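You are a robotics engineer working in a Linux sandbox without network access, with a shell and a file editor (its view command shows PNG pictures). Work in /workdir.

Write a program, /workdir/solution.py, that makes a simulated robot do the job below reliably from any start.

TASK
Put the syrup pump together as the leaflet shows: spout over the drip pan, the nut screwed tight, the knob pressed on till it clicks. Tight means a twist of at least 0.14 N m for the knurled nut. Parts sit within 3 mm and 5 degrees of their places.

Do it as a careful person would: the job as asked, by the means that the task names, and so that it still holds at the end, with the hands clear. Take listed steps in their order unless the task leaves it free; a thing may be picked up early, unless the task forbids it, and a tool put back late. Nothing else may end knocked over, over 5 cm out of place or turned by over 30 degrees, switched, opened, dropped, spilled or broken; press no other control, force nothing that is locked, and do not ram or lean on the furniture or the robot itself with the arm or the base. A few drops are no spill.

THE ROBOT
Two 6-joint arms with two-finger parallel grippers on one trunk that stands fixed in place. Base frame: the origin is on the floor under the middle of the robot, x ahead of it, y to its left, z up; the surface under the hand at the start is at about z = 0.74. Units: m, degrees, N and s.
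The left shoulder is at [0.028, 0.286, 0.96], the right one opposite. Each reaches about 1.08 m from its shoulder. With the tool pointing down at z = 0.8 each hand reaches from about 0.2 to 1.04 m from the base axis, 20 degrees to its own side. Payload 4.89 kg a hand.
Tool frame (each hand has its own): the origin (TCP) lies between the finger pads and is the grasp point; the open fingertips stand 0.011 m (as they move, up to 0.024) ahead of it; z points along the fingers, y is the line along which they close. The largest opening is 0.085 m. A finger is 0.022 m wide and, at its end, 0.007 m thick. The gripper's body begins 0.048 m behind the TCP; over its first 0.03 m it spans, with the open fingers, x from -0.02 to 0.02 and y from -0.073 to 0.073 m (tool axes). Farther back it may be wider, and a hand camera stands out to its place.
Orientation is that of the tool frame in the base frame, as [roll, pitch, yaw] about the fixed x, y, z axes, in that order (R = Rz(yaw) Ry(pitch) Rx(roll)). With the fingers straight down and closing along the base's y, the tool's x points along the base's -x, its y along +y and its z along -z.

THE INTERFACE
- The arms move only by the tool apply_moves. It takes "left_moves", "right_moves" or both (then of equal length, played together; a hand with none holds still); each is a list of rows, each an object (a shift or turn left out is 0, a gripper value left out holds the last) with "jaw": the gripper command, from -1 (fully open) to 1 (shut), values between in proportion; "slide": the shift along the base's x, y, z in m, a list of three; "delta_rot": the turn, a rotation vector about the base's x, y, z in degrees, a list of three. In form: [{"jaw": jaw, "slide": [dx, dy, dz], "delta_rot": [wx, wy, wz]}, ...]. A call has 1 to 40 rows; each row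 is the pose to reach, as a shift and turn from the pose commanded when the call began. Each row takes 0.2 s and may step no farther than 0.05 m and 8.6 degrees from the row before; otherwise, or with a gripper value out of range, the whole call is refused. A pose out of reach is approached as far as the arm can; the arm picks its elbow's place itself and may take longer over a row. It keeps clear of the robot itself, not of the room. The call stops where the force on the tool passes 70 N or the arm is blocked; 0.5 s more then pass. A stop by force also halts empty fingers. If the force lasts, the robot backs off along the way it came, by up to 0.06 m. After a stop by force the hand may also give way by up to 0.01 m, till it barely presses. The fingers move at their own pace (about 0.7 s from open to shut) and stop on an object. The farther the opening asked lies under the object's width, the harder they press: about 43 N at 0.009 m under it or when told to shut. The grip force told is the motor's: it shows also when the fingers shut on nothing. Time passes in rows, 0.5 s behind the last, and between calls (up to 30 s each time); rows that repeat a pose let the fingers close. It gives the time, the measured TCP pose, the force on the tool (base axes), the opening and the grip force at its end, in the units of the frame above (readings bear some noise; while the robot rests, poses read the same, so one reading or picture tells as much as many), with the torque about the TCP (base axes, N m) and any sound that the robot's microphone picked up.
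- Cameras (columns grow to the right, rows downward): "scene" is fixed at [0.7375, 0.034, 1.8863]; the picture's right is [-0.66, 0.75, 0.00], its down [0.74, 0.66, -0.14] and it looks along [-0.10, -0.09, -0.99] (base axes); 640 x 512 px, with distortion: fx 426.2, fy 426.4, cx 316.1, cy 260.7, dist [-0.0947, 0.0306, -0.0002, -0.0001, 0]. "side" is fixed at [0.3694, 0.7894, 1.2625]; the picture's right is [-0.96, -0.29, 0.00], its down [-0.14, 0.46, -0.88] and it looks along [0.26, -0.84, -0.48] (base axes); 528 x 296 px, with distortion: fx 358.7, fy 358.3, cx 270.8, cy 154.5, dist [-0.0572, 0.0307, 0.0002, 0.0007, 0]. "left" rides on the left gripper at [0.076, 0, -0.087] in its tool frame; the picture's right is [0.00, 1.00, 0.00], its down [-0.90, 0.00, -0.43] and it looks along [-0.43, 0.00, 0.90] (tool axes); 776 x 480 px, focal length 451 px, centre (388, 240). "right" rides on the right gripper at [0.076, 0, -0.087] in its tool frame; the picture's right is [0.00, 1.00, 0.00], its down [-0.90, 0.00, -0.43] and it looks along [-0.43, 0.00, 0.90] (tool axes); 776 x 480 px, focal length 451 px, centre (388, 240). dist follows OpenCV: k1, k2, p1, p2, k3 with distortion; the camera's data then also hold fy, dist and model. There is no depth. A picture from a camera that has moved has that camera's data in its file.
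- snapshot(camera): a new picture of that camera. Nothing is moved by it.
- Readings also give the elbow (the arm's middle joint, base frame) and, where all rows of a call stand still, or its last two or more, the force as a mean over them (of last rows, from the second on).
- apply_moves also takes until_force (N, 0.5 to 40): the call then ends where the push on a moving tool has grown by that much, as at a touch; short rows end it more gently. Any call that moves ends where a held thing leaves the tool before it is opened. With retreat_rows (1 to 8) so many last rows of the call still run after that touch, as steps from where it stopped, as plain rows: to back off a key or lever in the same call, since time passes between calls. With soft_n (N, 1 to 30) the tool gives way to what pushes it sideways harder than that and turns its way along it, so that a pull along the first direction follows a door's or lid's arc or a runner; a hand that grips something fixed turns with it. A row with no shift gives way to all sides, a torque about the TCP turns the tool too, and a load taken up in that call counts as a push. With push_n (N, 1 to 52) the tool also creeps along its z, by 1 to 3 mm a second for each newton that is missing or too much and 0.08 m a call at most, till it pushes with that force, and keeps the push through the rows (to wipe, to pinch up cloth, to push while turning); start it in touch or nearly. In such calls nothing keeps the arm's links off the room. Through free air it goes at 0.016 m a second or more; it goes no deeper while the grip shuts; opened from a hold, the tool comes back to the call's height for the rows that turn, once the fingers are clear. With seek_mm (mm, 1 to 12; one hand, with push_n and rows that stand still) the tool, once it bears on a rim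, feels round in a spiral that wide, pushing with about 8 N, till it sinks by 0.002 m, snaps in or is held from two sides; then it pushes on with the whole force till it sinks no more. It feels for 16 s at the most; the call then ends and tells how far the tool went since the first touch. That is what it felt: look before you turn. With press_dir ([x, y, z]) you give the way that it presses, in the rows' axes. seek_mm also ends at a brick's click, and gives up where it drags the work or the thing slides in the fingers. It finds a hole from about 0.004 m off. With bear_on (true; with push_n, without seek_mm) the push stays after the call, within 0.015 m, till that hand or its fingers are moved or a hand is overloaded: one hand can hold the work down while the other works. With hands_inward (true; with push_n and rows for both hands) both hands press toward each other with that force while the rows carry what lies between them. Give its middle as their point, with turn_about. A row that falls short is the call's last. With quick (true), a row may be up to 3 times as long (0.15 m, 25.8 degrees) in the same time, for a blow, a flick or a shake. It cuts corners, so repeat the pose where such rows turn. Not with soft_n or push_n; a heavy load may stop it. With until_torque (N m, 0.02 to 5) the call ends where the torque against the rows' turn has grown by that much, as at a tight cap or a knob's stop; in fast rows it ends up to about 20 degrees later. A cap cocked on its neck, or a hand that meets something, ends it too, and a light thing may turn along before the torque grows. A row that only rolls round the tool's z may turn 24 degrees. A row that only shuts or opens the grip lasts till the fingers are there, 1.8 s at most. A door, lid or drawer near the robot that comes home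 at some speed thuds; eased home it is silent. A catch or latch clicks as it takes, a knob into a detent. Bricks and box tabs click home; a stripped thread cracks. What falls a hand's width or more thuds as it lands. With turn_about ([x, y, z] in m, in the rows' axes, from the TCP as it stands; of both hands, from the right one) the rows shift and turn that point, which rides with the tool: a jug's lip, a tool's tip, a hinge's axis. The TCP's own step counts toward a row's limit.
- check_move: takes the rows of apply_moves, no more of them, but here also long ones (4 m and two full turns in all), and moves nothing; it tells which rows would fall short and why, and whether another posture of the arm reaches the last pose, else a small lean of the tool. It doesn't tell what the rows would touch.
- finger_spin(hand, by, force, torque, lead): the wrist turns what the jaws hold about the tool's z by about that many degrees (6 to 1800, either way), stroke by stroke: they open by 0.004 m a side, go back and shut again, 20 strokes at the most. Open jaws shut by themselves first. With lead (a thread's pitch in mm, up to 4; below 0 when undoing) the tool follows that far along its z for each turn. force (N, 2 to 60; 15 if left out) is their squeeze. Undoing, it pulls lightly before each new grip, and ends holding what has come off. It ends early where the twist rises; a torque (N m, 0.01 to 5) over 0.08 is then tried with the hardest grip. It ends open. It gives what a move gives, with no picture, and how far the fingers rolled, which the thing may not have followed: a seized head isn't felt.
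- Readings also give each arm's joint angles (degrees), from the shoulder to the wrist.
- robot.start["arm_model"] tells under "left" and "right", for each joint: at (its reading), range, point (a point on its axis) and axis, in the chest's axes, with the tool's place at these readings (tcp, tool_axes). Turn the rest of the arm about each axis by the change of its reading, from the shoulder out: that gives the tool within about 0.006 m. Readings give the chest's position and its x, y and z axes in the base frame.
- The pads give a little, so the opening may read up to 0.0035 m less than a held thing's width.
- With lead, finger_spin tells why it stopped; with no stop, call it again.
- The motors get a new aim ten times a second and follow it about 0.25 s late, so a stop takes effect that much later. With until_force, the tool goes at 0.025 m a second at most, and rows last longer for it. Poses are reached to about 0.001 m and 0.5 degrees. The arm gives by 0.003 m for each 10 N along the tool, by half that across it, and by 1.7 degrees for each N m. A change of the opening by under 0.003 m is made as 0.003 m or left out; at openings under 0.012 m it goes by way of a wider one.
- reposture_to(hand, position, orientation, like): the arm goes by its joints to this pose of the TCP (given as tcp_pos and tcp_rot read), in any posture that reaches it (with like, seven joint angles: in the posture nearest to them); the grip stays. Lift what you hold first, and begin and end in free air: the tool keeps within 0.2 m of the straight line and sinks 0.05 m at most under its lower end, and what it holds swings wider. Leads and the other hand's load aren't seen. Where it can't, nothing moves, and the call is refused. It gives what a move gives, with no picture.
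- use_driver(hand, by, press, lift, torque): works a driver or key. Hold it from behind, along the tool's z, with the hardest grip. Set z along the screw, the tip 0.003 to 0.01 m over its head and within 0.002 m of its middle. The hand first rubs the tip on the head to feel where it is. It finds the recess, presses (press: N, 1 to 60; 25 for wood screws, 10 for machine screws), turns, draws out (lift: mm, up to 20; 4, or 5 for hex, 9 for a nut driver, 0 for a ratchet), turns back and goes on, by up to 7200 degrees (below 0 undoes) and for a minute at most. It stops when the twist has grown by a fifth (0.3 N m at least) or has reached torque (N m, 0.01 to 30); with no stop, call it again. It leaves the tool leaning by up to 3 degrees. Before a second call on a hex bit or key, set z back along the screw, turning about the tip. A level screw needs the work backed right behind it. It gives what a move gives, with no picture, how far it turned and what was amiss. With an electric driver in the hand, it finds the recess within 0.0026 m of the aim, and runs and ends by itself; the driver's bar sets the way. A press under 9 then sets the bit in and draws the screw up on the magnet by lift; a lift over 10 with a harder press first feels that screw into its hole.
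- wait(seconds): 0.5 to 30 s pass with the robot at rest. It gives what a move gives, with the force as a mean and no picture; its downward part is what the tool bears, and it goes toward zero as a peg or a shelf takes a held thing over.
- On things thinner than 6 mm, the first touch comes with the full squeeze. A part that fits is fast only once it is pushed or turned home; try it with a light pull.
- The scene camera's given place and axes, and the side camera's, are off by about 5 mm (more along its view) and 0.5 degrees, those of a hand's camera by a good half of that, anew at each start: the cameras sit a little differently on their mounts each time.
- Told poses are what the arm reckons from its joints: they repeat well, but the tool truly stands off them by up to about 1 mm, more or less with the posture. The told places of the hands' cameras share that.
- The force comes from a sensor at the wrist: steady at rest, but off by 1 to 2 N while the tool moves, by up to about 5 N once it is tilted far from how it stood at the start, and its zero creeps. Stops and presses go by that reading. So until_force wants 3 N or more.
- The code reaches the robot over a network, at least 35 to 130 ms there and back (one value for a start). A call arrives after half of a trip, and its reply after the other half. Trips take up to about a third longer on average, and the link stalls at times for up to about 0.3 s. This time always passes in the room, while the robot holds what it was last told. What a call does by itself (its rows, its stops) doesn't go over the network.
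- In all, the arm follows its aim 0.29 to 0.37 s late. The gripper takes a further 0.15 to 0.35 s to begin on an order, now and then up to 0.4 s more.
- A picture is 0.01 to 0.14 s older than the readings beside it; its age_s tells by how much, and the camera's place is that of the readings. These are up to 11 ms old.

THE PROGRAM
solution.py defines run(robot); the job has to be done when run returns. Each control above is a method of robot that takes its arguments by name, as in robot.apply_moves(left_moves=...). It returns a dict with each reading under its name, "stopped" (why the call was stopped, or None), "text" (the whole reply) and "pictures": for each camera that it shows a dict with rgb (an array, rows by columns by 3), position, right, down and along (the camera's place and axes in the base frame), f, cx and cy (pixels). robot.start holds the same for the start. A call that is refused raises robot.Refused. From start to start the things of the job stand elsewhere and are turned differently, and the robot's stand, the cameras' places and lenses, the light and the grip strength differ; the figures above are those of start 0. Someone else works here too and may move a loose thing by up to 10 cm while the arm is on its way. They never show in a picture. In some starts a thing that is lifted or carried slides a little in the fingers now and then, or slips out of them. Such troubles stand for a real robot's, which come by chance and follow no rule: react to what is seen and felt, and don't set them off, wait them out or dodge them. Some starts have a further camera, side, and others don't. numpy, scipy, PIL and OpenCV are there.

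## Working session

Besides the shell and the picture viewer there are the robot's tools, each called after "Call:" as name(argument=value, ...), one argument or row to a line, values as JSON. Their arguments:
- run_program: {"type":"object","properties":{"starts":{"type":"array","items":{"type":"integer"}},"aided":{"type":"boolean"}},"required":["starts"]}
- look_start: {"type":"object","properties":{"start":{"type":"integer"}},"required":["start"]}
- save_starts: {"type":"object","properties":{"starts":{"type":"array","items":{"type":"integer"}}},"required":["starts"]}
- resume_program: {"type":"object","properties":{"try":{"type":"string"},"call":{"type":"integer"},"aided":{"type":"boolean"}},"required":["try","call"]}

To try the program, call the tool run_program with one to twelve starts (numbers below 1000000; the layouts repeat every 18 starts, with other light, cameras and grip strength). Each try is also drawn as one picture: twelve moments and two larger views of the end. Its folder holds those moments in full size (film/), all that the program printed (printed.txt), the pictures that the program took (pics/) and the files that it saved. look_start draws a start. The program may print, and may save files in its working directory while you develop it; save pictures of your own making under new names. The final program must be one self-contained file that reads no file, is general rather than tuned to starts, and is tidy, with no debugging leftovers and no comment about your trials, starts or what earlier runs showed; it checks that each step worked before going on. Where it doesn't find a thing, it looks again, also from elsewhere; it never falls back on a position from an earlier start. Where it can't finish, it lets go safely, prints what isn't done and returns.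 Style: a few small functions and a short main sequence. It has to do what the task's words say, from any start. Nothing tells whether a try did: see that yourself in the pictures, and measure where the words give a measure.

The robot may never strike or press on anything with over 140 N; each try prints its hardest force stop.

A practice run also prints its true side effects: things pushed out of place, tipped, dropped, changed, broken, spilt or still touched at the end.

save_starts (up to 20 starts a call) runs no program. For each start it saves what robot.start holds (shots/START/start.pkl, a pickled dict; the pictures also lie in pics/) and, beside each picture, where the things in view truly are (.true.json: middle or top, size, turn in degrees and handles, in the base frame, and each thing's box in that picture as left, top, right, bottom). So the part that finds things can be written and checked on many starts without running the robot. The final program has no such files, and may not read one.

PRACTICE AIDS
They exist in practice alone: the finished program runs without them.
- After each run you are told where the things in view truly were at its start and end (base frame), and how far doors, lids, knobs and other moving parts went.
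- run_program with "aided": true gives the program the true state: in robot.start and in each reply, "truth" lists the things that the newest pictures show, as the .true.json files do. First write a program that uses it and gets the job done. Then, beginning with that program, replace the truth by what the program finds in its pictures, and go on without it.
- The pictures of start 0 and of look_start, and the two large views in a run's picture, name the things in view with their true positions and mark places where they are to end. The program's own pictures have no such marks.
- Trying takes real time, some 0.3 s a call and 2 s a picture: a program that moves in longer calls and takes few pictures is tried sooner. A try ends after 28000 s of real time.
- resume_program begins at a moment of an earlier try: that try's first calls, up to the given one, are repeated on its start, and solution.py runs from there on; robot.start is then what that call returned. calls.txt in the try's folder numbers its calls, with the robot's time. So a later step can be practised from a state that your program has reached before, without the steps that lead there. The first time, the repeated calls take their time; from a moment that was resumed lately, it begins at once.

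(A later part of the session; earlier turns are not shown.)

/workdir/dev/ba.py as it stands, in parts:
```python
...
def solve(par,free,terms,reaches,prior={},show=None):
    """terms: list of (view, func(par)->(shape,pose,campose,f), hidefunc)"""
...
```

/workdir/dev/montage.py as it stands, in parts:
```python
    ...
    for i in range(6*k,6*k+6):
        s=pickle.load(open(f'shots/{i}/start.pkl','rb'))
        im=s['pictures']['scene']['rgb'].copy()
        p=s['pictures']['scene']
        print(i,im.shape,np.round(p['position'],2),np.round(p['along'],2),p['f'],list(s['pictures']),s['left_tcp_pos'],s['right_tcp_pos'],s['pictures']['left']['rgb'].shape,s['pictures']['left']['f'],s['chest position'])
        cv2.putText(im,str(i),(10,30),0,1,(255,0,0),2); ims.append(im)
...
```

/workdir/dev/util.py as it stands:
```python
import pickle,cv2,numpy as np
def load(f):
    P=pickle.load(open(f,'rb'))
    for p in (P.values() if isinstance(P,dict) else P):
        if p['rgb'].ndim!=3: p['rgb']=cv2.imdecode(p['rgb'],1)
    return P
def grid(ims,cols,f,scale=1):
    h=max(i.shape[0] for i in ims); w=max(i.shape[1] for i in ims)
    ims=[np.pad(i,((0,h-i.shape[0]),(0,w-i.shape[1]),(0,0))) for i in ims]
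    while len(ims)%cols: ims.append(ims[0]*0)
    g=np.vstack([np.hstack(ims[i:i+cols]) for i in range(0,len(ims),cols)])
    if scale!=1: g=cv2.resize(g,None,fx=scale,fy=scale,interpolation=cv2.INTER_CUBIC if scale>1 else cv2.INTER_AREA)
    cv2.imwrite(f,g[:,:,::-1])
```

View /workdir/pics/a.png

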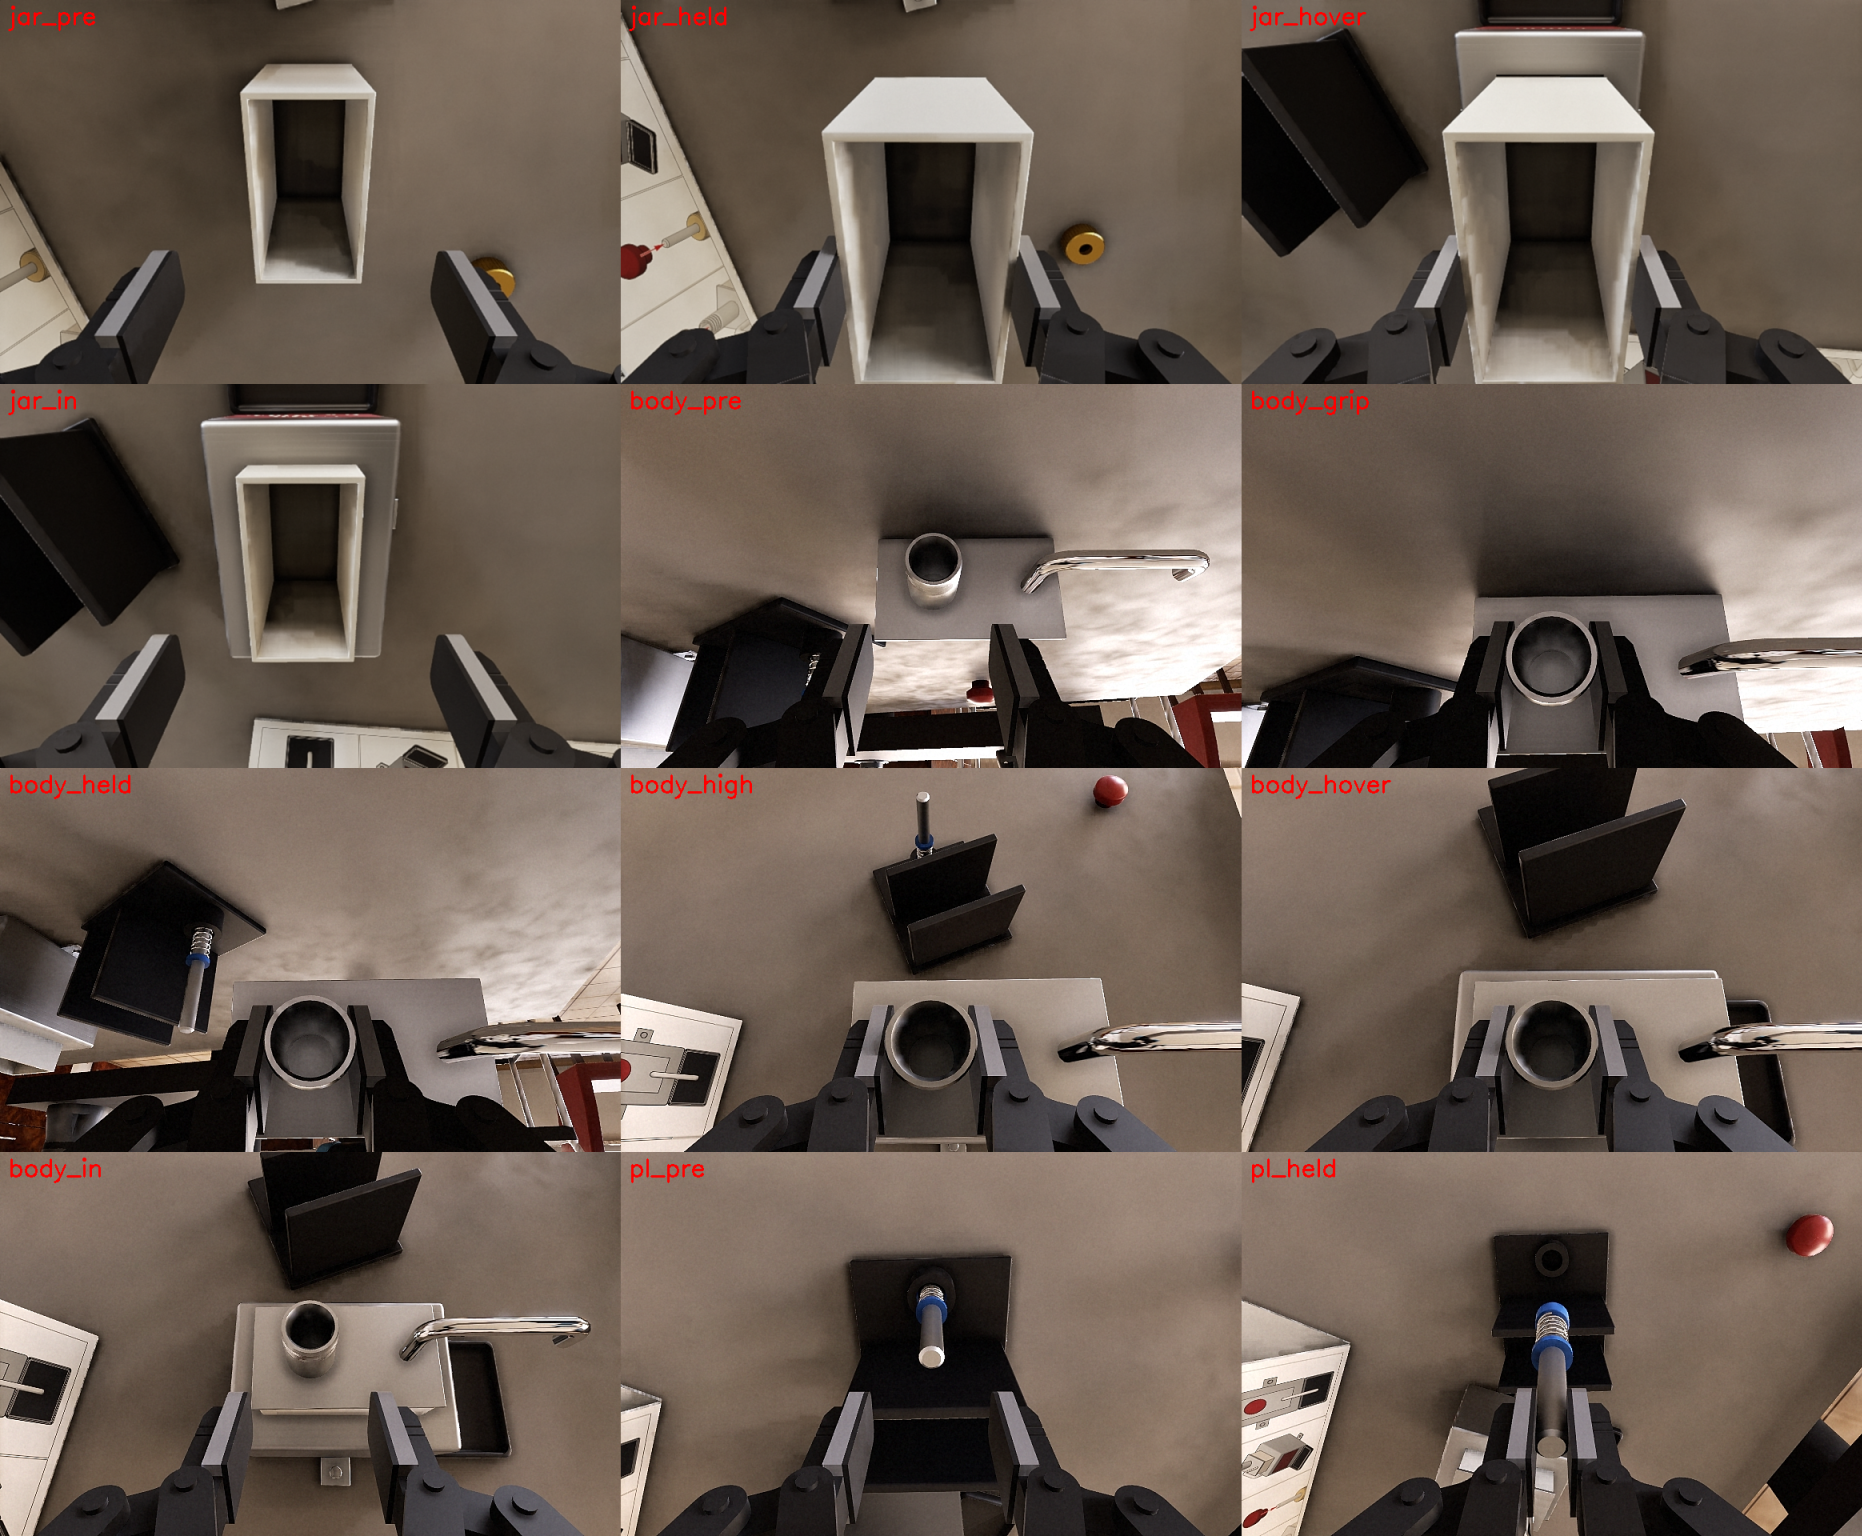

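View /workdir/pics/b.png

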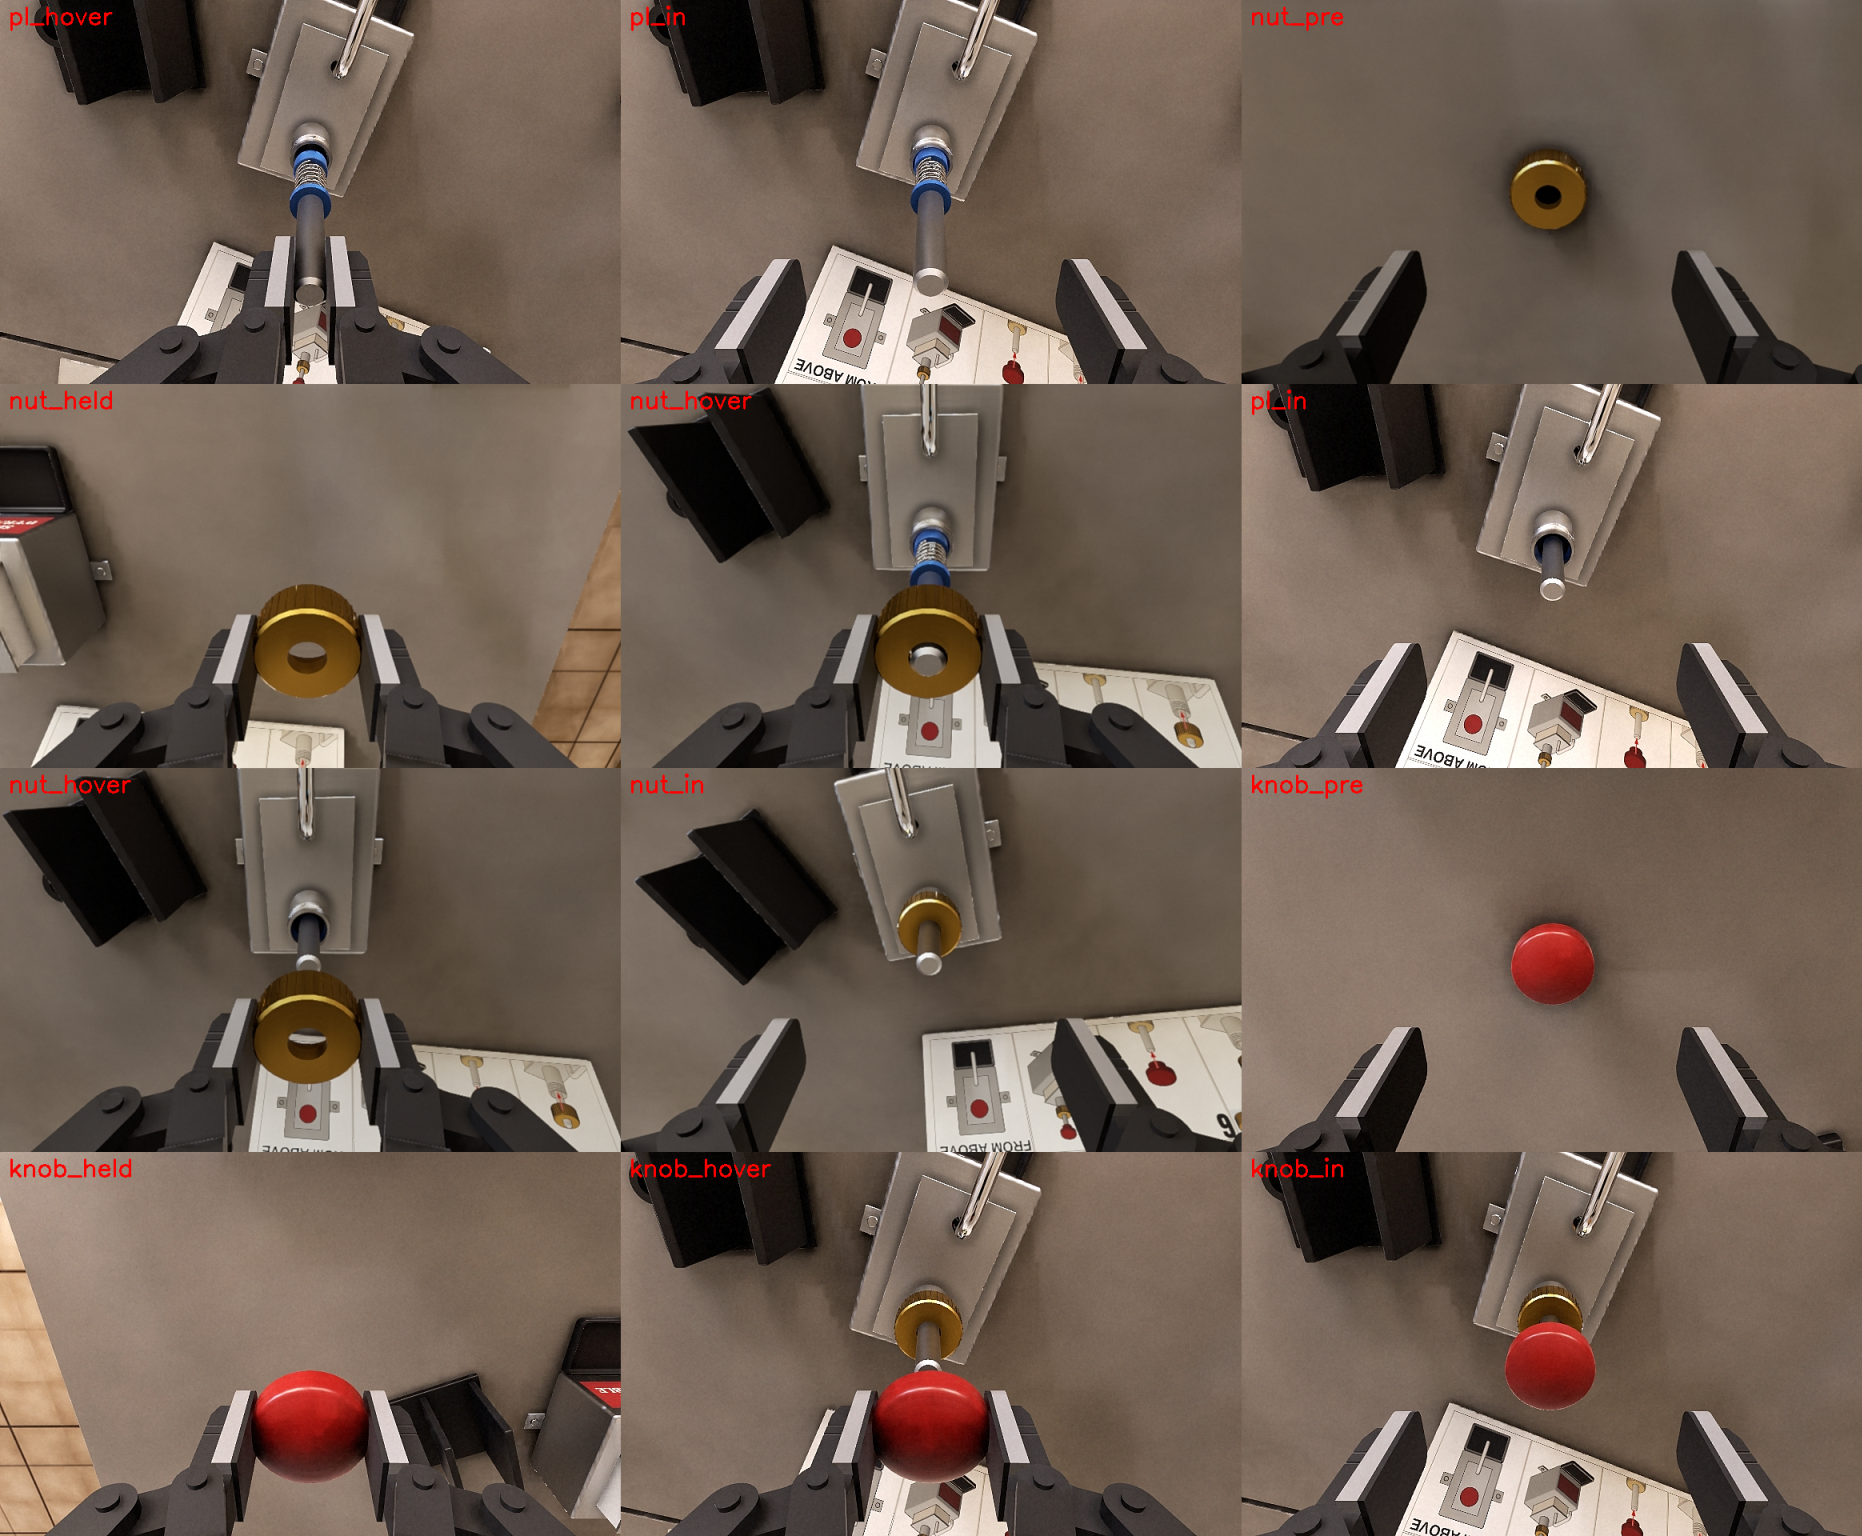

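```bash
mkdir -p /workdir/src && cd /workdir && cat > src/p1_geo.py <<'E'
"""Puts the syrup pump together: jar, pump body, plunger, nut and knob, in the leaflet's order.

Things are found by laying models of them over the pictures. Poses are 4 x 4 matrices in the
base frame, in metres and degrees; the models' measures are written in millimetres.
"""
from collections import namedtuple
from functools import lru_cache
from itertools import product

import cv2
import numpy as np
from numpy.lib.stride_tricks import sliding_window_view
from numpy.linalg import inv, norm
from scipy.spatial.transform import Rotation

MM = 0.001
TABLE = 0.74
X, Y, Z = np.eye(3)
PLAIN, BRIGHT, BLACK, RED, GOLD, BLUE = range(-1, 5)


# ---------------------------------------------------------------- geometry

def frame(at=(0, 0, 0), turn=(0, 0, 0)):
    pose = np.eye(4)
    pose[:3, :3], pose[:3, 3] = cv2.Rodrigues(np.radians(turn, dtype=float))[0], at
    return pose


def put(pose, points):
    return points @ pose[:3, :3].T + pose[:3, 3]


def raised(pose, height):
    return frame(Z * height) @ pose


def unit(vectors):
    return vectors / (norm(vectors, axis=-1, keepdims=True) + 1e-12)


def turn_of(pose):
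    return Rotation.from_matrix(pose[:3, :3]).as_rotvec(degrees=True)


def line(a, b, radius=0, step=2.5):
    """Samples of an edge: point, direction and, for a cylinder's side, its signed radius."""
    count = int(norm(b - a) / step) + 1
    points = a + np.outer(np.arange(count) + 0.5, b - a) / count
    return np.c_[points, np.tile([*unit(b - a), radius], (count, 1))]


def ring(radius, z, step=2.5):
    angle = np.linspace(0, 2 * np.pi, int(6.3 * radius / step) + 2, endpoint=False)
    cos, sin, zero = np.cos(angle), np.sin(angle), 0 * angle
    return np.c_[cos * radius, sin * radius, zero + z, -sin, cos, zero, zero]


def corners(half):
    return np.array([(-1, -1, 1), (1, -1, 1), (1, 1, 1), (-1, 1, 1)]) * half


def rim(points, step=2.5):
    return np.vstack([line(points[i - 1], points[i], 0, step) for i in range(4)])


Solid = namedtuple("Solid", "pose half round bore colour edges skin")


def box(x, y, z, colour=PLAIN, bore=(0, 0, 0), lean=0, step=10):
    """A box from its widths or ranges; the bore (width, length, depth) is cut into its top."""
    low, high = np.array([(-s / 2, s / 2) if np.isscalar(s) else s for s in (x, y, z)]).T
    half = abs(high - low) / 2
    top, foot = corners(half), corners(half * (1, 1, -1))
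    edges = [rim(top), rim(foot), *map(line, top, foot)]
    if bore[2]:
        edges.append(rim(corners((bore[0] / 2, bore[1] / 2, half[2]))))
    grid = np.array(list(product(*[np.linspace(-1, 1, int(2 * h / step) + 2) for h in half])))
    skin = grid[abs(grid).max(1) == 1] * half
    skin = skin[(skin[:, 2] < half[2]) | (2 * abs(skin) >= bore)[:, :2].any(1)]
    pose = frame(turn=X * lean) @ frame((low + high) / 2 * MM)
    return Solid(pose, half, False, bore, colour, np.vstack(edges), skin)


def rod(a, b, diameter, colour=PLAIN, bore=(0, 0), rims=(-1, 1), step=8):
    """A cylinder between two points or heights; the bore (diameter, depth) is at its end."""
    a, b = [Z * end if np.isscalar(end) else np.array(end) for end in (a, b)]
    radius, half = diameter / 2, norm(b - a) / 2
    edges = [line(-Z * half, Z * half, side * radius) for side in (-1, 1)]
    edges += [ring(radius, end * half) for end in rims]
    if bore[1]:
        edges.append(ring(bore[0] / 2, half))
    skin = [ring(radius, z, step) for z in np.linspace(-half, half, int(2 * half / step) + 2)]
    skin += [ring((radius + bore[0] / 2) / 2, z, step) for z in (-half, half)]
    pose = frame((a + b) / 2 * MM, X * np.degrees(np.arctan2((a - b)[1], (b - a)[2])))
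    return Solid(pose, (radius, radius, half), True, (bore[0], *bore), colour,
                 np.vstack(edges), np.vstack(skin)[:, :3])


def tube(bends, diameter, colour):
    return [rod((0, *a), (0, *b), diameter, colour, rims=()) for a, b in zip(bends, bends[1:])]


class Shape:
    """A rigid model made of boxes and cylinders, for seeing a thing and for keeping off it."""

    def __init__(self, *solids):
        self.back = inv([s.pose for s in solids])
        self.half = np.array([s.half for s in solids])[:, None] * MM
        self.round = np.array([s.round for s in solids])[:, None]
        self.bore = np.array([s.bore for s in solids])[:, None] * MM * (0.5, 0.5, 1)
        self.edges = np.vstack([np.c_[put(s.pose, s.edges[:, :3] * MM), s.edges[:, 3:6]
                                      @ s.pose[:3, :3].T, s.edges[:, 6] * MM] for s in solids])
        self.skin = np.vstack([put(s.pose, s.skin * MM) for s in solids])
        self.colours = np.concatenate([[s.colour] * len(s.skin) for s in solids])
        self.middle = (self.skin.min(0) + self.skin.max(0)) / 2
        self.radius = norm(self.skin - self.middle, axis=1).max()

    def local(self, points):
        return points @ self.back[:, :3, :3].transpose(0, 2, 1) + self.back[:, None, :3, 3]

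    def gap(self, points):
        """The least distance from the points to the surface, below zero inside."""
        local = self.local(points)
        over = abs(local) - self.half
        over[..., 0] = np.where(self.round, norm(local[..., :2], axis=2) - self.half[..., 0],
                                over[..., 0])
        over[..., 1] = np.where(self.round, -1, over[..., 1])
        return (norm(np.maximum(over, 0), axis=2) + np.minimum(over.max(2), 0)).min(initial=1)

    def span(self, start, ray, half):
        """Where rays enter and leave each solid."""
        first, second = (-half - start) / ray, (half - start) / ray
        a, b = (ray[..., :2] ** 2).sum(2), (start * ray)[..., :2].sum(2)
        c = (start[..., :2] ** 2).sum(2) - half[..., 0] ** 2
        root = np.where(self.round, np.sqrt(np.maximum(b * b - a * c, 0)), np.inf)
        return (np.maximum(np.minimum(first, second).max(2), (-b - root) / a),
                np.minimum(np.maximum(first, second).min(2), (-b + root) / a))

    def hides(self, points, eye, margin=-0.2 * MM):
        start = self.local(points)
        ray = self.local(eye[None]) - start + 1e-12
        enter, leave = np.clip(self.span(start, ray, self.half + margin), 0, 1)
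        opens, closes = self.span(start - self.half * Z, ray, self.bore - margin)
        return ((leave > enter) & ((enter < opens) | (leave > closes))).any(0)

    def outline(self, eye, most=600):
        """Points and directions of the edges that show from the eye."""
        edges = self.edges[::len(self.edges) // most + 1]
        points, along, radius = edges[:, :3], edges[:, 3:6], edges[:, 6:]
        across = np.cross(along, eye - points)
        lean = np.minimum(abs(radius) / (norm(across, axis=1, keepdims=True) + 1e-9), 1)
        points = (points + radius * unit(across) * np.sqrt(1 - lean ** 2)
                  + abs(radius) * lean * np.cross(unit(across), along))
        shown = ~self.hides(points, eye)
        return points[shown], along[shown]


SHAPES = {
    "leaflet": Shape(box(420, (-2, 0), (0, 322), BRIGHT, lean=35, step=40)),
    "housing": Shape(box(99, 143.4, (0, 90), bore=(57.2, 101.2, 70)),
                     box(95, (74, 141), (0, 9.6), BLACK)),
    "stand": Shape(box(140, 120, (0, 8), BLACK), box((-65, -57), 108, (8, 100), BLACK),
                   box((-10, -2), 108, (8, 100), BLACK)),
    "jar": Shape(box(56, 100, (0, 100), BRIGHT, bore=(50, 94, 97))),
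    "body": Shape(box(58.4, 103.3, (0, 3)), box(48, 92, (-6, 0)),
                  rod((0, -20, -84.4), (0, -20, 44.7), 26.8, BRIGHT, bore=(22, 65)),
                  *tube([(-7, -75.7), (28, -75.7), (34, -69.7), (34, 36.2), (40, 42.2),
                         (101.6, 42.2), (107.6, 36.2), (107.6, 20)], 8, BRIGHT)),
    "plunger": Shape(rod(0, 10, 20.5, BLUE), rod(10, 54.2, 17, rims=()),
                     rod(54.2, 57.6, 19.4, BLUE), rod(57.6, 113.5, 12),
                     rod(113.5, 115, 9, rims=[1])),
    "nut": Shape(rod(0, 16.5, 37.5, GOLD, rims=[-1]), rod(16.5, 18, 35.2, GOLD, (12.7, 2), [1])),
    "knob": Shape(rod(13, 0, 23, RED, bore=(12.5, 12)), rod(13, 22, 39.3, RED),
                  rod(22, 27, 22, RED, rims=())),
}
E
cat > src/p2_see.py <<'E'


# ---------------------------------------------------------------- seeing

class View:
    """One picture with its camera's pose and the shapes known to stand in front."""

    def __init__(self, picture, mount=np.eye(4)):
        self.rgb, self.screens = picture["rgb"], []
        self.pose = np.eye(4)
        self.pose[:3] = np.transpose([picture[k] for k in ("right", "down", "along", "position")])
        self.pose = self.pose @ mount
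        self.focal = np.array([picture["f"], picture.get("fy", picture["f"])])
        self.centre = np.array([picture["cx"], picture["cy"]]) - 0.5
        self.bend = picture.get("dist", (0, 0))[:2]
        self.tone = cv2.GaussianBlur(np.log(self.rgb.astype(np.float32) + 40), (0, 0), 0.7)
        red, green, blue = (self.tone - np.median(self.tone[::4, ::4], (0, 1))).transpose(2, 0, 1)
        warm, yellow = red - green, green - blue
        shades = [np.minimum(green, blue) - 0.15, -0.45 - np.maximum(red, blue),
                  warm - np.maximum(yellow, 0) - 0.2, yellow - 0.2, blue - red - 0.2]
        self.colours = np.clip(np.array(shades) / 0.15, 0, 1)

    def pixels(self, points):
        seen = put(inv(self.pose), points)
        flat = seen[..., :2] / np.maximum(seen[..., 2:], MM)
        r2 = np.minimum((flat ** 2).sum(-1, keepdims=True), 2)
        return flat * (1 + self.bend[0] * r2 + self.bend[1] * r2 ** 2) * self.focal + self.centre

    def point(self, pixel, height):
        flat = bent = (pixel - self.centre) / self.focal
        for _ in range(8):
            flat = bent / (1 + self.bend[0] * (flat @ flat) + self.bend[1] * (flat @ flat) ** 2)
        ray = self.pose[:3, :3] @ [*flat, 1]
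        return self.pose[:3, 3] + ray * (height - self.pose[2, 3]) / ray[2]

    def shows(self, points, screens=()):
        pixels = self.pixels(points)
        shown = ((pixels > 3) & (pixels + 4 < self.rgb.shape[1::-1])).all(1)
        for shape, pose, margin in [*self.screens, *screens]:
            shown &= ~shape.hides(put(inv(pose), points), put(inv(pose), self.pose[:3, 3]), margin)
        return shown

    def outline(self, shape, pose, screens=(), most=600):
        """The edges in view: their model points, pixels and normals in the picture."""
        points, along = shape.outline(put(inv(pose), self.pose[:3, 3]), most)
        shown = self.shows(put(pose, points), screens)
        pixels = self.pixels(put(pose, points[shown]))
        ahead = self.pixels(put(pose, (points + along * 1e-4)[shown]))
        return points[shown], pixels, unit(ahead - pixels)[:, ::-1] * (1, -1)

    def patches(self, shape, pose, screens=(), most=100):
        """The coloured surface in view: its pixels and the colours expected there."""
        chosen = np.flatnonzero(shape.colours != PLAIN)
        chosen = chosen[::len(chosen) // most + 1]
        points = shape.skin[chosen]
        shown = ~shape.hides(points, put(inv(pose), self.pose[:3, 3]))
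        shown &= self.shows(put(pose, points), screens)
        return self.pixels(put(pose, points[shown])), shape.colours[chosen][shown]

    def edges_near(self, pixels, normals, reach):
        """How far along each normal the picture has an edge, and how clear that edge is."""
        steps = np.arange(-int(2 * reach) - 2, int(2 * reach) + 3)
        across = pixels[:, None] + normals[:, None] * steps[:, None]
        along = normals[:, None, ::-1] * (1, -1)
        tones = sum(cv2.remap(self.tone, np.float32(across + k * along), None, cv2.INTER_LINEAR,
                              borderMode=cv2.BORDER_REPLICATE) for k in (-1.5, 0, 1.5)) / 3
        slope = norm(tones[:, 2:] - tones[:, :-2], axis=2)
        a, b, c = slope[:, :-2], slope[:, 1:-1], slope[:, 2:]
        offset = steps[2:-2] + np.clip((a - c) / 2 / np.minimum(a - 2 * b + c, -1e-6), -0.5, 0.5)
        weight = (b >= np.maximum(a, c)) * b * b / (b * b + 0.01)
        weight = weight * np.exp(-0.5 * (offset / reach) ** 2)
        best = np.arange(len(pixels)), weight.argmax(1)
        return offset[best], weight[best]

    def maps(self, scale):
        """Shrunk maps of the five colours and of the edges in eight directions."""
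        def shrunk(image):
            return cv2.resize(image, None, fx=scale, fy=scale, interpolation=cv2.INTER_AREA)
        rows, columns = np.gradient(shrunk(self.tone), axis=(0, 1))
        power = (rows ** 2 + columns ** 2).sum(2) + 1e-9
        edges = [(((np.cos(a) * columns + np.sin(a) * rows) ** 2).sum(2) / power) ** 3
                 * power / (power + 0.01) for a in np.arange(8) * np.pi / 8]
        return np.float32([*map(shrunk, self.colours), *(edges - np.mean(edges, axis=0) / 2)])


def fit(views, shape, guess, slack, reaches, screens=()):
    """Draws a pose onto the edges in the views.

    slack: how far the guess may be off, in mm along and degrees about the shape's own axes.
    reaches: how many pixels away edges are sought, round by round.
    """
    pose, stiffness = guess, np.diag(1 / np.square(slack, dtype=float))
    centred, nudges = frame(shape.middle), [frame(d[:3] * MM, d[3:]) for d in np.eye(6) / 100]
    for reach in reaches:
        away = inv(guess @ centred) @ pose @ centred
        normal = stiffness + np.eye(6) * 0.02
        pull = -stiffness @ np.r_[away[:3, 3] / MM, turn_of(away)]
        for view in views:
            points, pixels, normals = view.outline(shape, pose, screens)
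            if len(points):
                offset, weight = view.edges_near(pixels, normals, reach)
                weight = weight / (1 + (2 * offset / reach) ** 2) / reach ** 2
                moved = [view.pixels(put(pose @ centred @ n, points - shape.middle)) for n in nudges]
                slopes = ((moved - pixels) * normals).sum(2) * 100
                normal, pull = normal + slopes * weight @ slopes.T, pull + slopes @ (weight * offset)
        step = np.linalg.solve(normal, pull)
        pose = pose @ centred @ frame(step[:3] * MM, step[3:]) @ inv(centred)
    return pose


def support(views, shape, pose, screens=()):
    """How well the views bear a pose out by its edges and by its colours, each from 0 to 1."""
    edges, colours = [0.0] * 10, [0.0]
    for view in views:
        _, pixels, normals = view.outline(shape, pose, screens)
        if len(pixels):
            edges.extend(view.edges_near(pixels, normals, 1.2)[1])
        pixels, expected = view.patches(shape, pose, screens)
        columns, rows = pixels.round().astype(int).T
        colours.extend(view.colours[expected, rows, columns])
    return np.mean(edges), np.mean(colours)


def search(view, shape, spot, turns, radius, count):
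    """Slides the shape, turned each way and resting on the table, round a spot in the picture."""
    pixel = norm(spot - view.pose[:3, 3]) / view.focal[0]
    scale = min(1.0, pixel / (shape.radius / 25))
    reach = int(radius / pixel * scale)
    maps = np.pad(view.maps(scale), [(0, 0), (reach, reach + 2), (reach, reach + 2)])
    windows, found = sliding_window_view(maps, (2 * reach + 1,) * 2, (1, 2)), []
    for turn in turns:
        pose = frame(spot - put(turn, shape.middle)) @ turn
        pose = raised(pose, TABLE - put(pose, shape.skin)[:, 2].min())
        _, pixels, normals = view.outline(shape, pose, most=250)
        ways = np.round(np.arctan2(normals[:, 1], normals[:, 0]) * 8 / np.pi).astype(int) % 8
        score = 0
        for at, channels, weight in ((pixels, 5 + ways, 1), (*view.patches(shape, pose), 0.3)):
            columns, rows = ((at + 0.5) * scale).astype(int).T
            score = score + windows[channels, rows, columns].sum(0) * weight / (len(at) + 5)
        middle = put(pose, shape.middle)
        peak = np.array(np.unravel_index(score.argmax(), score.shape))[::-1] - reach
        place = view.point(view.pixels(middle) + peak / scale, middle[2])
        found.append((score.max(), frame(place - middle) @ pose))
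    return sorted(found, key=lambda f: -f[0])[:count]
E
cat > dev/lib.py <<'E'
import sys,glob,time,json,os; sys.path.insert(0,'/workdir/dev')
from util import *
for _f in sorted(glob.glob('/workdir/src/p[1-9]*.py')): exec(compile(open(_f).read(),_f,'exec'))
np.set_printoptions(suppress=True,precision=3,linewidth=170)
def draw(view,items,crop=None,size=600):
    P=[view.outline(s,T)[1] for s,T in items]
    if crop is None: lo=np.zeros(2,int); hi=np.array(view.rgb.shape[1::-1])
    else:
        a=np.vstack(P); lo=np.maximum(a.min(0)-crop,0).astype(int); hi=(a.max(0)+crop).astype(int)
    s=size/max(hi-lo); im=cv2.resize(view.rgb[lo[1]:hi[1],lo[0]:hi[0]],None,fx=s,fy=s,interpolation=2)
    for k,p in enumerate(P):
        for u in p: cv2.circle(im,tuple(int(c) for c in np.round(((u-lo+.5)*s-.5)*16)),10,[(0,255,0),(255,0,255),(0,255,255),(255,255,0)][k%4],-1,cv2.LINE_AA,4)
    return im
def label(im,t): cv2.putText(im,str(t),(5,22),0,.7,(255,60,60),2); return im
def truth(i): return {t['name']:t for t in json.load(open(glob.glob(f'/workdir/shots/{i%18}/pics/*scene*.true.json')[0]))['things']}
def desc(T): return f"{np.round(T[:3,3]*1000,1)} yaw {np.degrees(np.arctan2(T[1,0],T[0,0])):.1f} tilt {np.degrees(np.arccos(np.clip(T[2,2],-1,1))):.1f}"
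E
cat > /tmp/t1.py <<'E'
exec(open('/workdir/dev/lib.py').read())
ims=[]
for i in range(18):
    s=pickle.load(open(f'shots/{i}/start.pkl','rb')); v=View(s['pictures']['scene'])
    t=time.time()
    sh=SHAPES['housing']
    sc,H=search(v,sh,np.array([.72,0,.78]),[frame(turn=Z*a) for a in range(0,360,6)],.2,1)[0]
    H=fit([v],sh,H,[20,20,.1,.1,.1,10],[2,2,1.5,1,1])
    lf=SHAPES['leaflet']
    s2,L=search(v,lf,H[:3,3]+[.3,0,.13],[frame(turn=Z*a) for a in range(60,120,3)],.15,1)[0]
    L=fit([v],lf,L,[20,20,.1,10,.1,10],[4,3,2,2,1.5,1,1])
    print(i,desc(H),round(sc,2),np.round(support([v],sh,H),2),'reach',[round(norm(put(H,-.02*Y)[:2]-(.06,y)),3) for y in(.42,-.42)],'|',desc(inv(H)@L),round(s2,2),np.round(support([v],lf,L),2),round(time.time()-t,1))
    ims.append(label(draw(v,[(sh,H),(lf,L)],20,400),i))
grid(ims,6,'pics/a.png')
E
python3 /tmp/t1.py
```

```text
0 [615.8 -25.6 740. ] yaw 90.7 tilt 0.0 0.69 [0.87 0.79] reach [np.float64(0.728), np.float64(0.698)] | [ 138.3 -232.7   -1.6] yaw -0.8 tilt 1.8 0.69 [0.55 0.55] 0.2
1 [709.   86.1 740. ] yaw 90.7 tilt 0.0 0.68 [0.72 0.42] reach [np.float64(0.748), np.float64(0.839)] | [  70.6 -174.9   -0.7] yaw -1.8 tilt 1.2 0.63 [0.73 0.67] 0.2
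2 [ 773.  -119.7  740. ] yaw 89.9 tilt 0.0 0.58 [0.7  0.73] reach [np.float64(0.91), np.float64(0.792)] | [ -57.1 -229.5  -10.5] yaw -8.2 tilt 8.0 0.72 [0.89 0.72] 0.2
3 [826.7 -81.8 740. ] yaw 90.0 tilt 0.0 0.62 [0.71 0.7 ] reach [np.float64(0.933), np.float64(0.856)] | [  35.2 -125.5    6. ] yaw 16.5 tilt 2.9 0.56 [0.28 0.57] 0.2
4 [820.   38.6 740. ] yaw 90.6 tilt 0.0 0.53 [0.63 0.18] reach [np.float64(0.868), np.float64(0.905)] | [  79.8 -146.3   -1.9] yaw -1.3 tilt 1.8 0.63 [0.62 0.58] 0.2
5 [780.  -15.9 740. ] yaw 90.0 tilt 0.0 0.78 [0.82 0.71] reach [np.float64(0.859), np.float64(0.843)] | [ 108.  -234.5   -2.2] yaw -1.4 tilt 2.1 0.72 [0.73 0.76] 0.2
6 [822.7 -63.2 740. ] yaw 90.9 tilt 0.0 0.61 [0.7 0.8] reach [np.float64(0.92), np.float64(0.86)] | [ 114.1 -133.5   -2.6] yaw -10.2 tilt 2.4 0.58 [0.66 0.63] 0.2
7 [712.7 -84.2 740. ] yaw 90.5 tilt 0.0 0.63 [0.71 0.59] reach [np.float64(0.841), np.float64(0.752)] | [ -50.7 -148.4   -2.8] yaw 7.4 tilt 2.5 0.6 [0.72 0.77] 0.2
8 [726.9 -69.4 740. ] yaw 89.5 tilt 0.0 0.68 [0.76 0.15] reach [np.float64(0.844), np.float64(0.771)] | [   8.3 -230.1   -7.5] yaw 3.8 tilt 5.8 0.8 [0.72 0.73] 0.1
9 [732.   16.5 740. ] yaw 90.3 tilt 0.0 0.66 [0.63 0.82] reach [np.float64(0.801), np.float64(0.818)] | [ -41.2 -218.7    0.5] yaw -5.1 tilt 0.4 0.7 [0.44 0.57] 0.1
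10 [ 730.4 -155.4  740. ] yaw 175.4 tilt 0.0 0.47 [0.39 0.78] reach [np.float64(0.872), np.float64(0.73)] | [-236.5  -69.2   13.6] yaw -85.5 tilt 7.1 0.51 [0.57 0.67] 0.2
11 [ 671.  -121.1  740. ] yaw 90.0 tilt 0.0 0.53 [0.81 0.71] reach [np.float64(0.831), np.float64(0.698)] | [   6.7 -129.2   -2.2] yaw -8.6 tilt 2.2 0.62 [0.47 0.6 ] 0.2
12 [809.6 -19.1 740. ] yaw 89.3 tilt 0.0 0.69 [0.87 0.79] reach [np.float64(0.886), np.float64(0.868)] | [  -4.5 -218.1   -3.1] yaw 1.0 tilt 2.5 0.64 [0.7  0.67] 0.2
13 [670.7  35.1 740. ] yaw 90.4 tilt 0.0 0.63 [0.77 0.42] reach [np.float64(0.739), np.float64(0.778)] | [  -0.4 -201.6   -7.5] yaw 5.9 tilt 5.6 0.63 [0.7  0.67] 0.2
14 [831.8  68.6 740. ] yaw 89.8 tilt 0.0 0.49 [0.72 0.48] reach [np.float64(0.866), np.float64(0.93)] | [  17.4 -227.1   -1.8] yaw -0.1 tilt 1.8 0.68 [0.68 0.73] 0.2
15 [766.5 -79.7 740. ] yaw 90.6 tilt 0.0 0.64 [0.81 0.78] reach [np.float64(0.882), np.float64(0.802)] | [ 134.6 -174.2   -0.3] yaw 2.3 tilt 0.9 0.62 [0.51 0.55] 0.2
16 [722.5 -13.6 740. ] yaw 90.6 tilt 0.0 0.68 [0.68 0.83] reach [np.float64(0.808), np.float64(0.794)] | [  51.7 -242.9   -0.6] yaw -7.9 tilt 1.1 0.61 [0.34 0.71] 0.1
17 [711.9 -62.8 740. ] yaw 89.5 tilt 0.0 0.69 [0.69 0.84] reach [np.float64(0.828), np.float64(0.761)] | [ -81.  -211.9   -7.6] yaw -1.4 tilt 5.8 0.65 [0.52 0.56] 0.2
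```

View /workdir/pics/a.png

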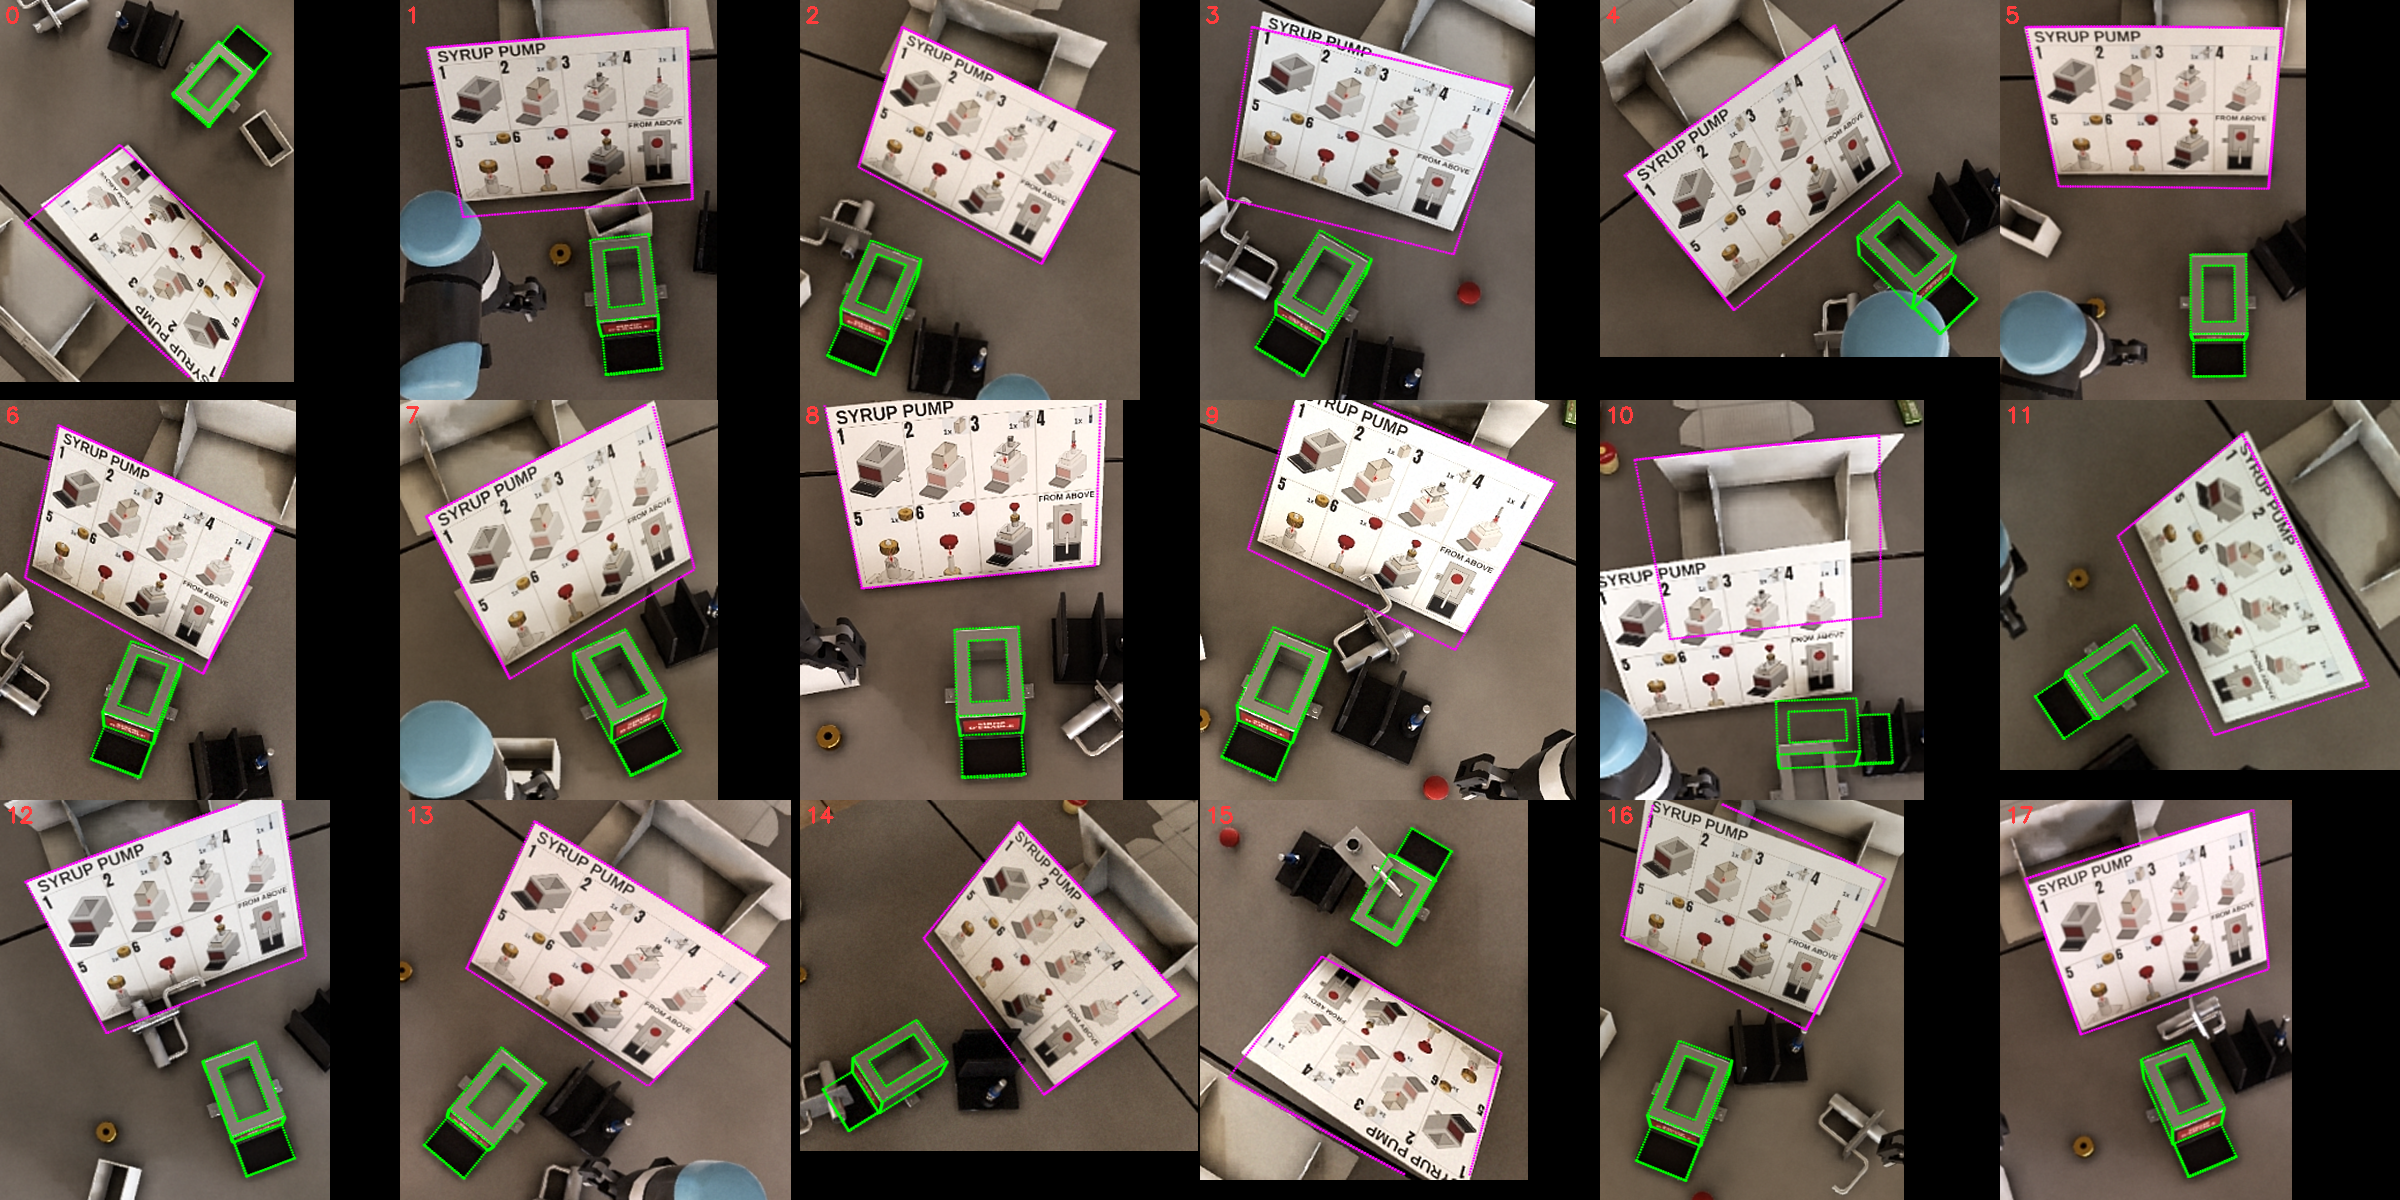

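```bash
cd /workdir && cat > /tmp/t1.py <<'E'
exec(open('/workdir/dev/lib.py').read())
V=[View(pickle.load(open(f'shots/{i}/start.pkl','rb'))['pictures']['scene']) for i in range(18)]
for ln,lean in[(297,25),(297,30),(297,35),(290,30),(305,30),(297,27)]:
  lf=Shape(box(420,(-1,0),(0,ln),BRIGHT,lean=lean,step=40)); S=[];ims=[]
  for i,v in enumerate(V):
    s2,L=max((search(v,lf,np.array([x,y,.87]),[frame(turn=Z*a) for a in range(66,116,3)],.08,1)[0] for x in(.85,1,1.15) for y in(-.15,0,.15)),key=lambda f:f[0])
    L=fit([v],lf,L,[20,20,.1,.1,.1,10],[4,3,2,2,1.5,1,1]); S.append(support([v],lf,L)[0])
    ims.append(label(draw(v,[(lf,L)],20,400),i))
  print(ln,lean,np.mean(S).round(2),np.round(S,2))
  if (ln,lean)==(297,30): grid(ims,6,'pics/a.png')
for i in range(18): print(i,{k:(t['centre'],t['size'],t['yaw'],t['tilt']) for k,t in truth(i).items() if k not in('syrup jar','pump body','plunger','knurled nut','pump knob','pump stand')})
P=load('dev/views1.pkl'); print(list(P)); P0=load('dev/views0.pkl'); print(list(P0))
E
python3 /tmp/t1.py
```

```text
297 25 0.65 [0.67 0.68 0.77 0.66 0.75 0.55 0.76 0.61 0.69 0.54 0.71 0.52 0.69 0.53 0.61 0.59 0.6  0.77]
297 30 0.74 [0.72 0.74 0.77 0.93 0.83 0.69 0.87 0.73 0.54 0.84 0.63 0.93 0.69 0.7  0.68 0.5  0.73 0.76]
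297 35 0.72 [0.55 0.7  0.75 0.6  0.82 0.75 0.81 0.83 0.7  0.75 0.57 0.64 0.75 0.63 0.75 0.82 0.73 0.87]
290 30 0.66 [0.73 0.65 0.73 0.78 0.62 0.74 0.69 0.44 0.58 0.38 0.75 0.82 0.73 0.71 0.69 0.56 0.63 0.71]
305 30 0.82 [0.94 0.92 0.9  0.76 0.84 0.81 0.83 0.65 0.68 0.82 0.85 0.81 0.9  0.88 0.59 0.88 0.81 0.92]
297 27 0.68 [0.72 0.77 0.78 0.83 0.81 0.49 0.7  0.53 0.56 0.7  0.72 0.82 0.59 0.56 0.73 0.49 0.65 0.79]
0 {}
1 {}
2 {}
3 {}
4 {}
5 {}
6 {}
7 {}
8 {}
9 {}
10 {'leaflet': ([0.902, -0.013, 0.873], [0.42, 0.193, 0.265], -89.0, 0)}
11 {'leaflet': ([0.934, -0.126, 0.873], [0.42, 0.193, 0.265], -100.0, 0)}
12 {}
13 {}
14 {}
15 {}
16 {}
17 {}
['house0', 'house1', 'house2', 'house3', 'house4', 'house5', 'plunger0', 'plunger1', 'plunger2', 'plunger3', 'body0', 'body1', 'body2', 'body3', 'body4', 'body5', 'knob0', 'knob1', 'knob2', 'grip_a0', 'grip_b0', 'self0', 'grip_a1', 'grip_b1', 'self1', 'grip_a2', 'grip_b2', 'self2']
['leaf0', 'leaf1', 'leaf2', 'house0', 'house1', 'house2', 'house3', 'house4', 'jar0', 'jar1', 'nut0', 'nut1', 'body0', 'body1', 'body2', 'body3', 'body4', 'plunger0', 'plunger1', 'plunger2', 'knob0', 'knob1']
```

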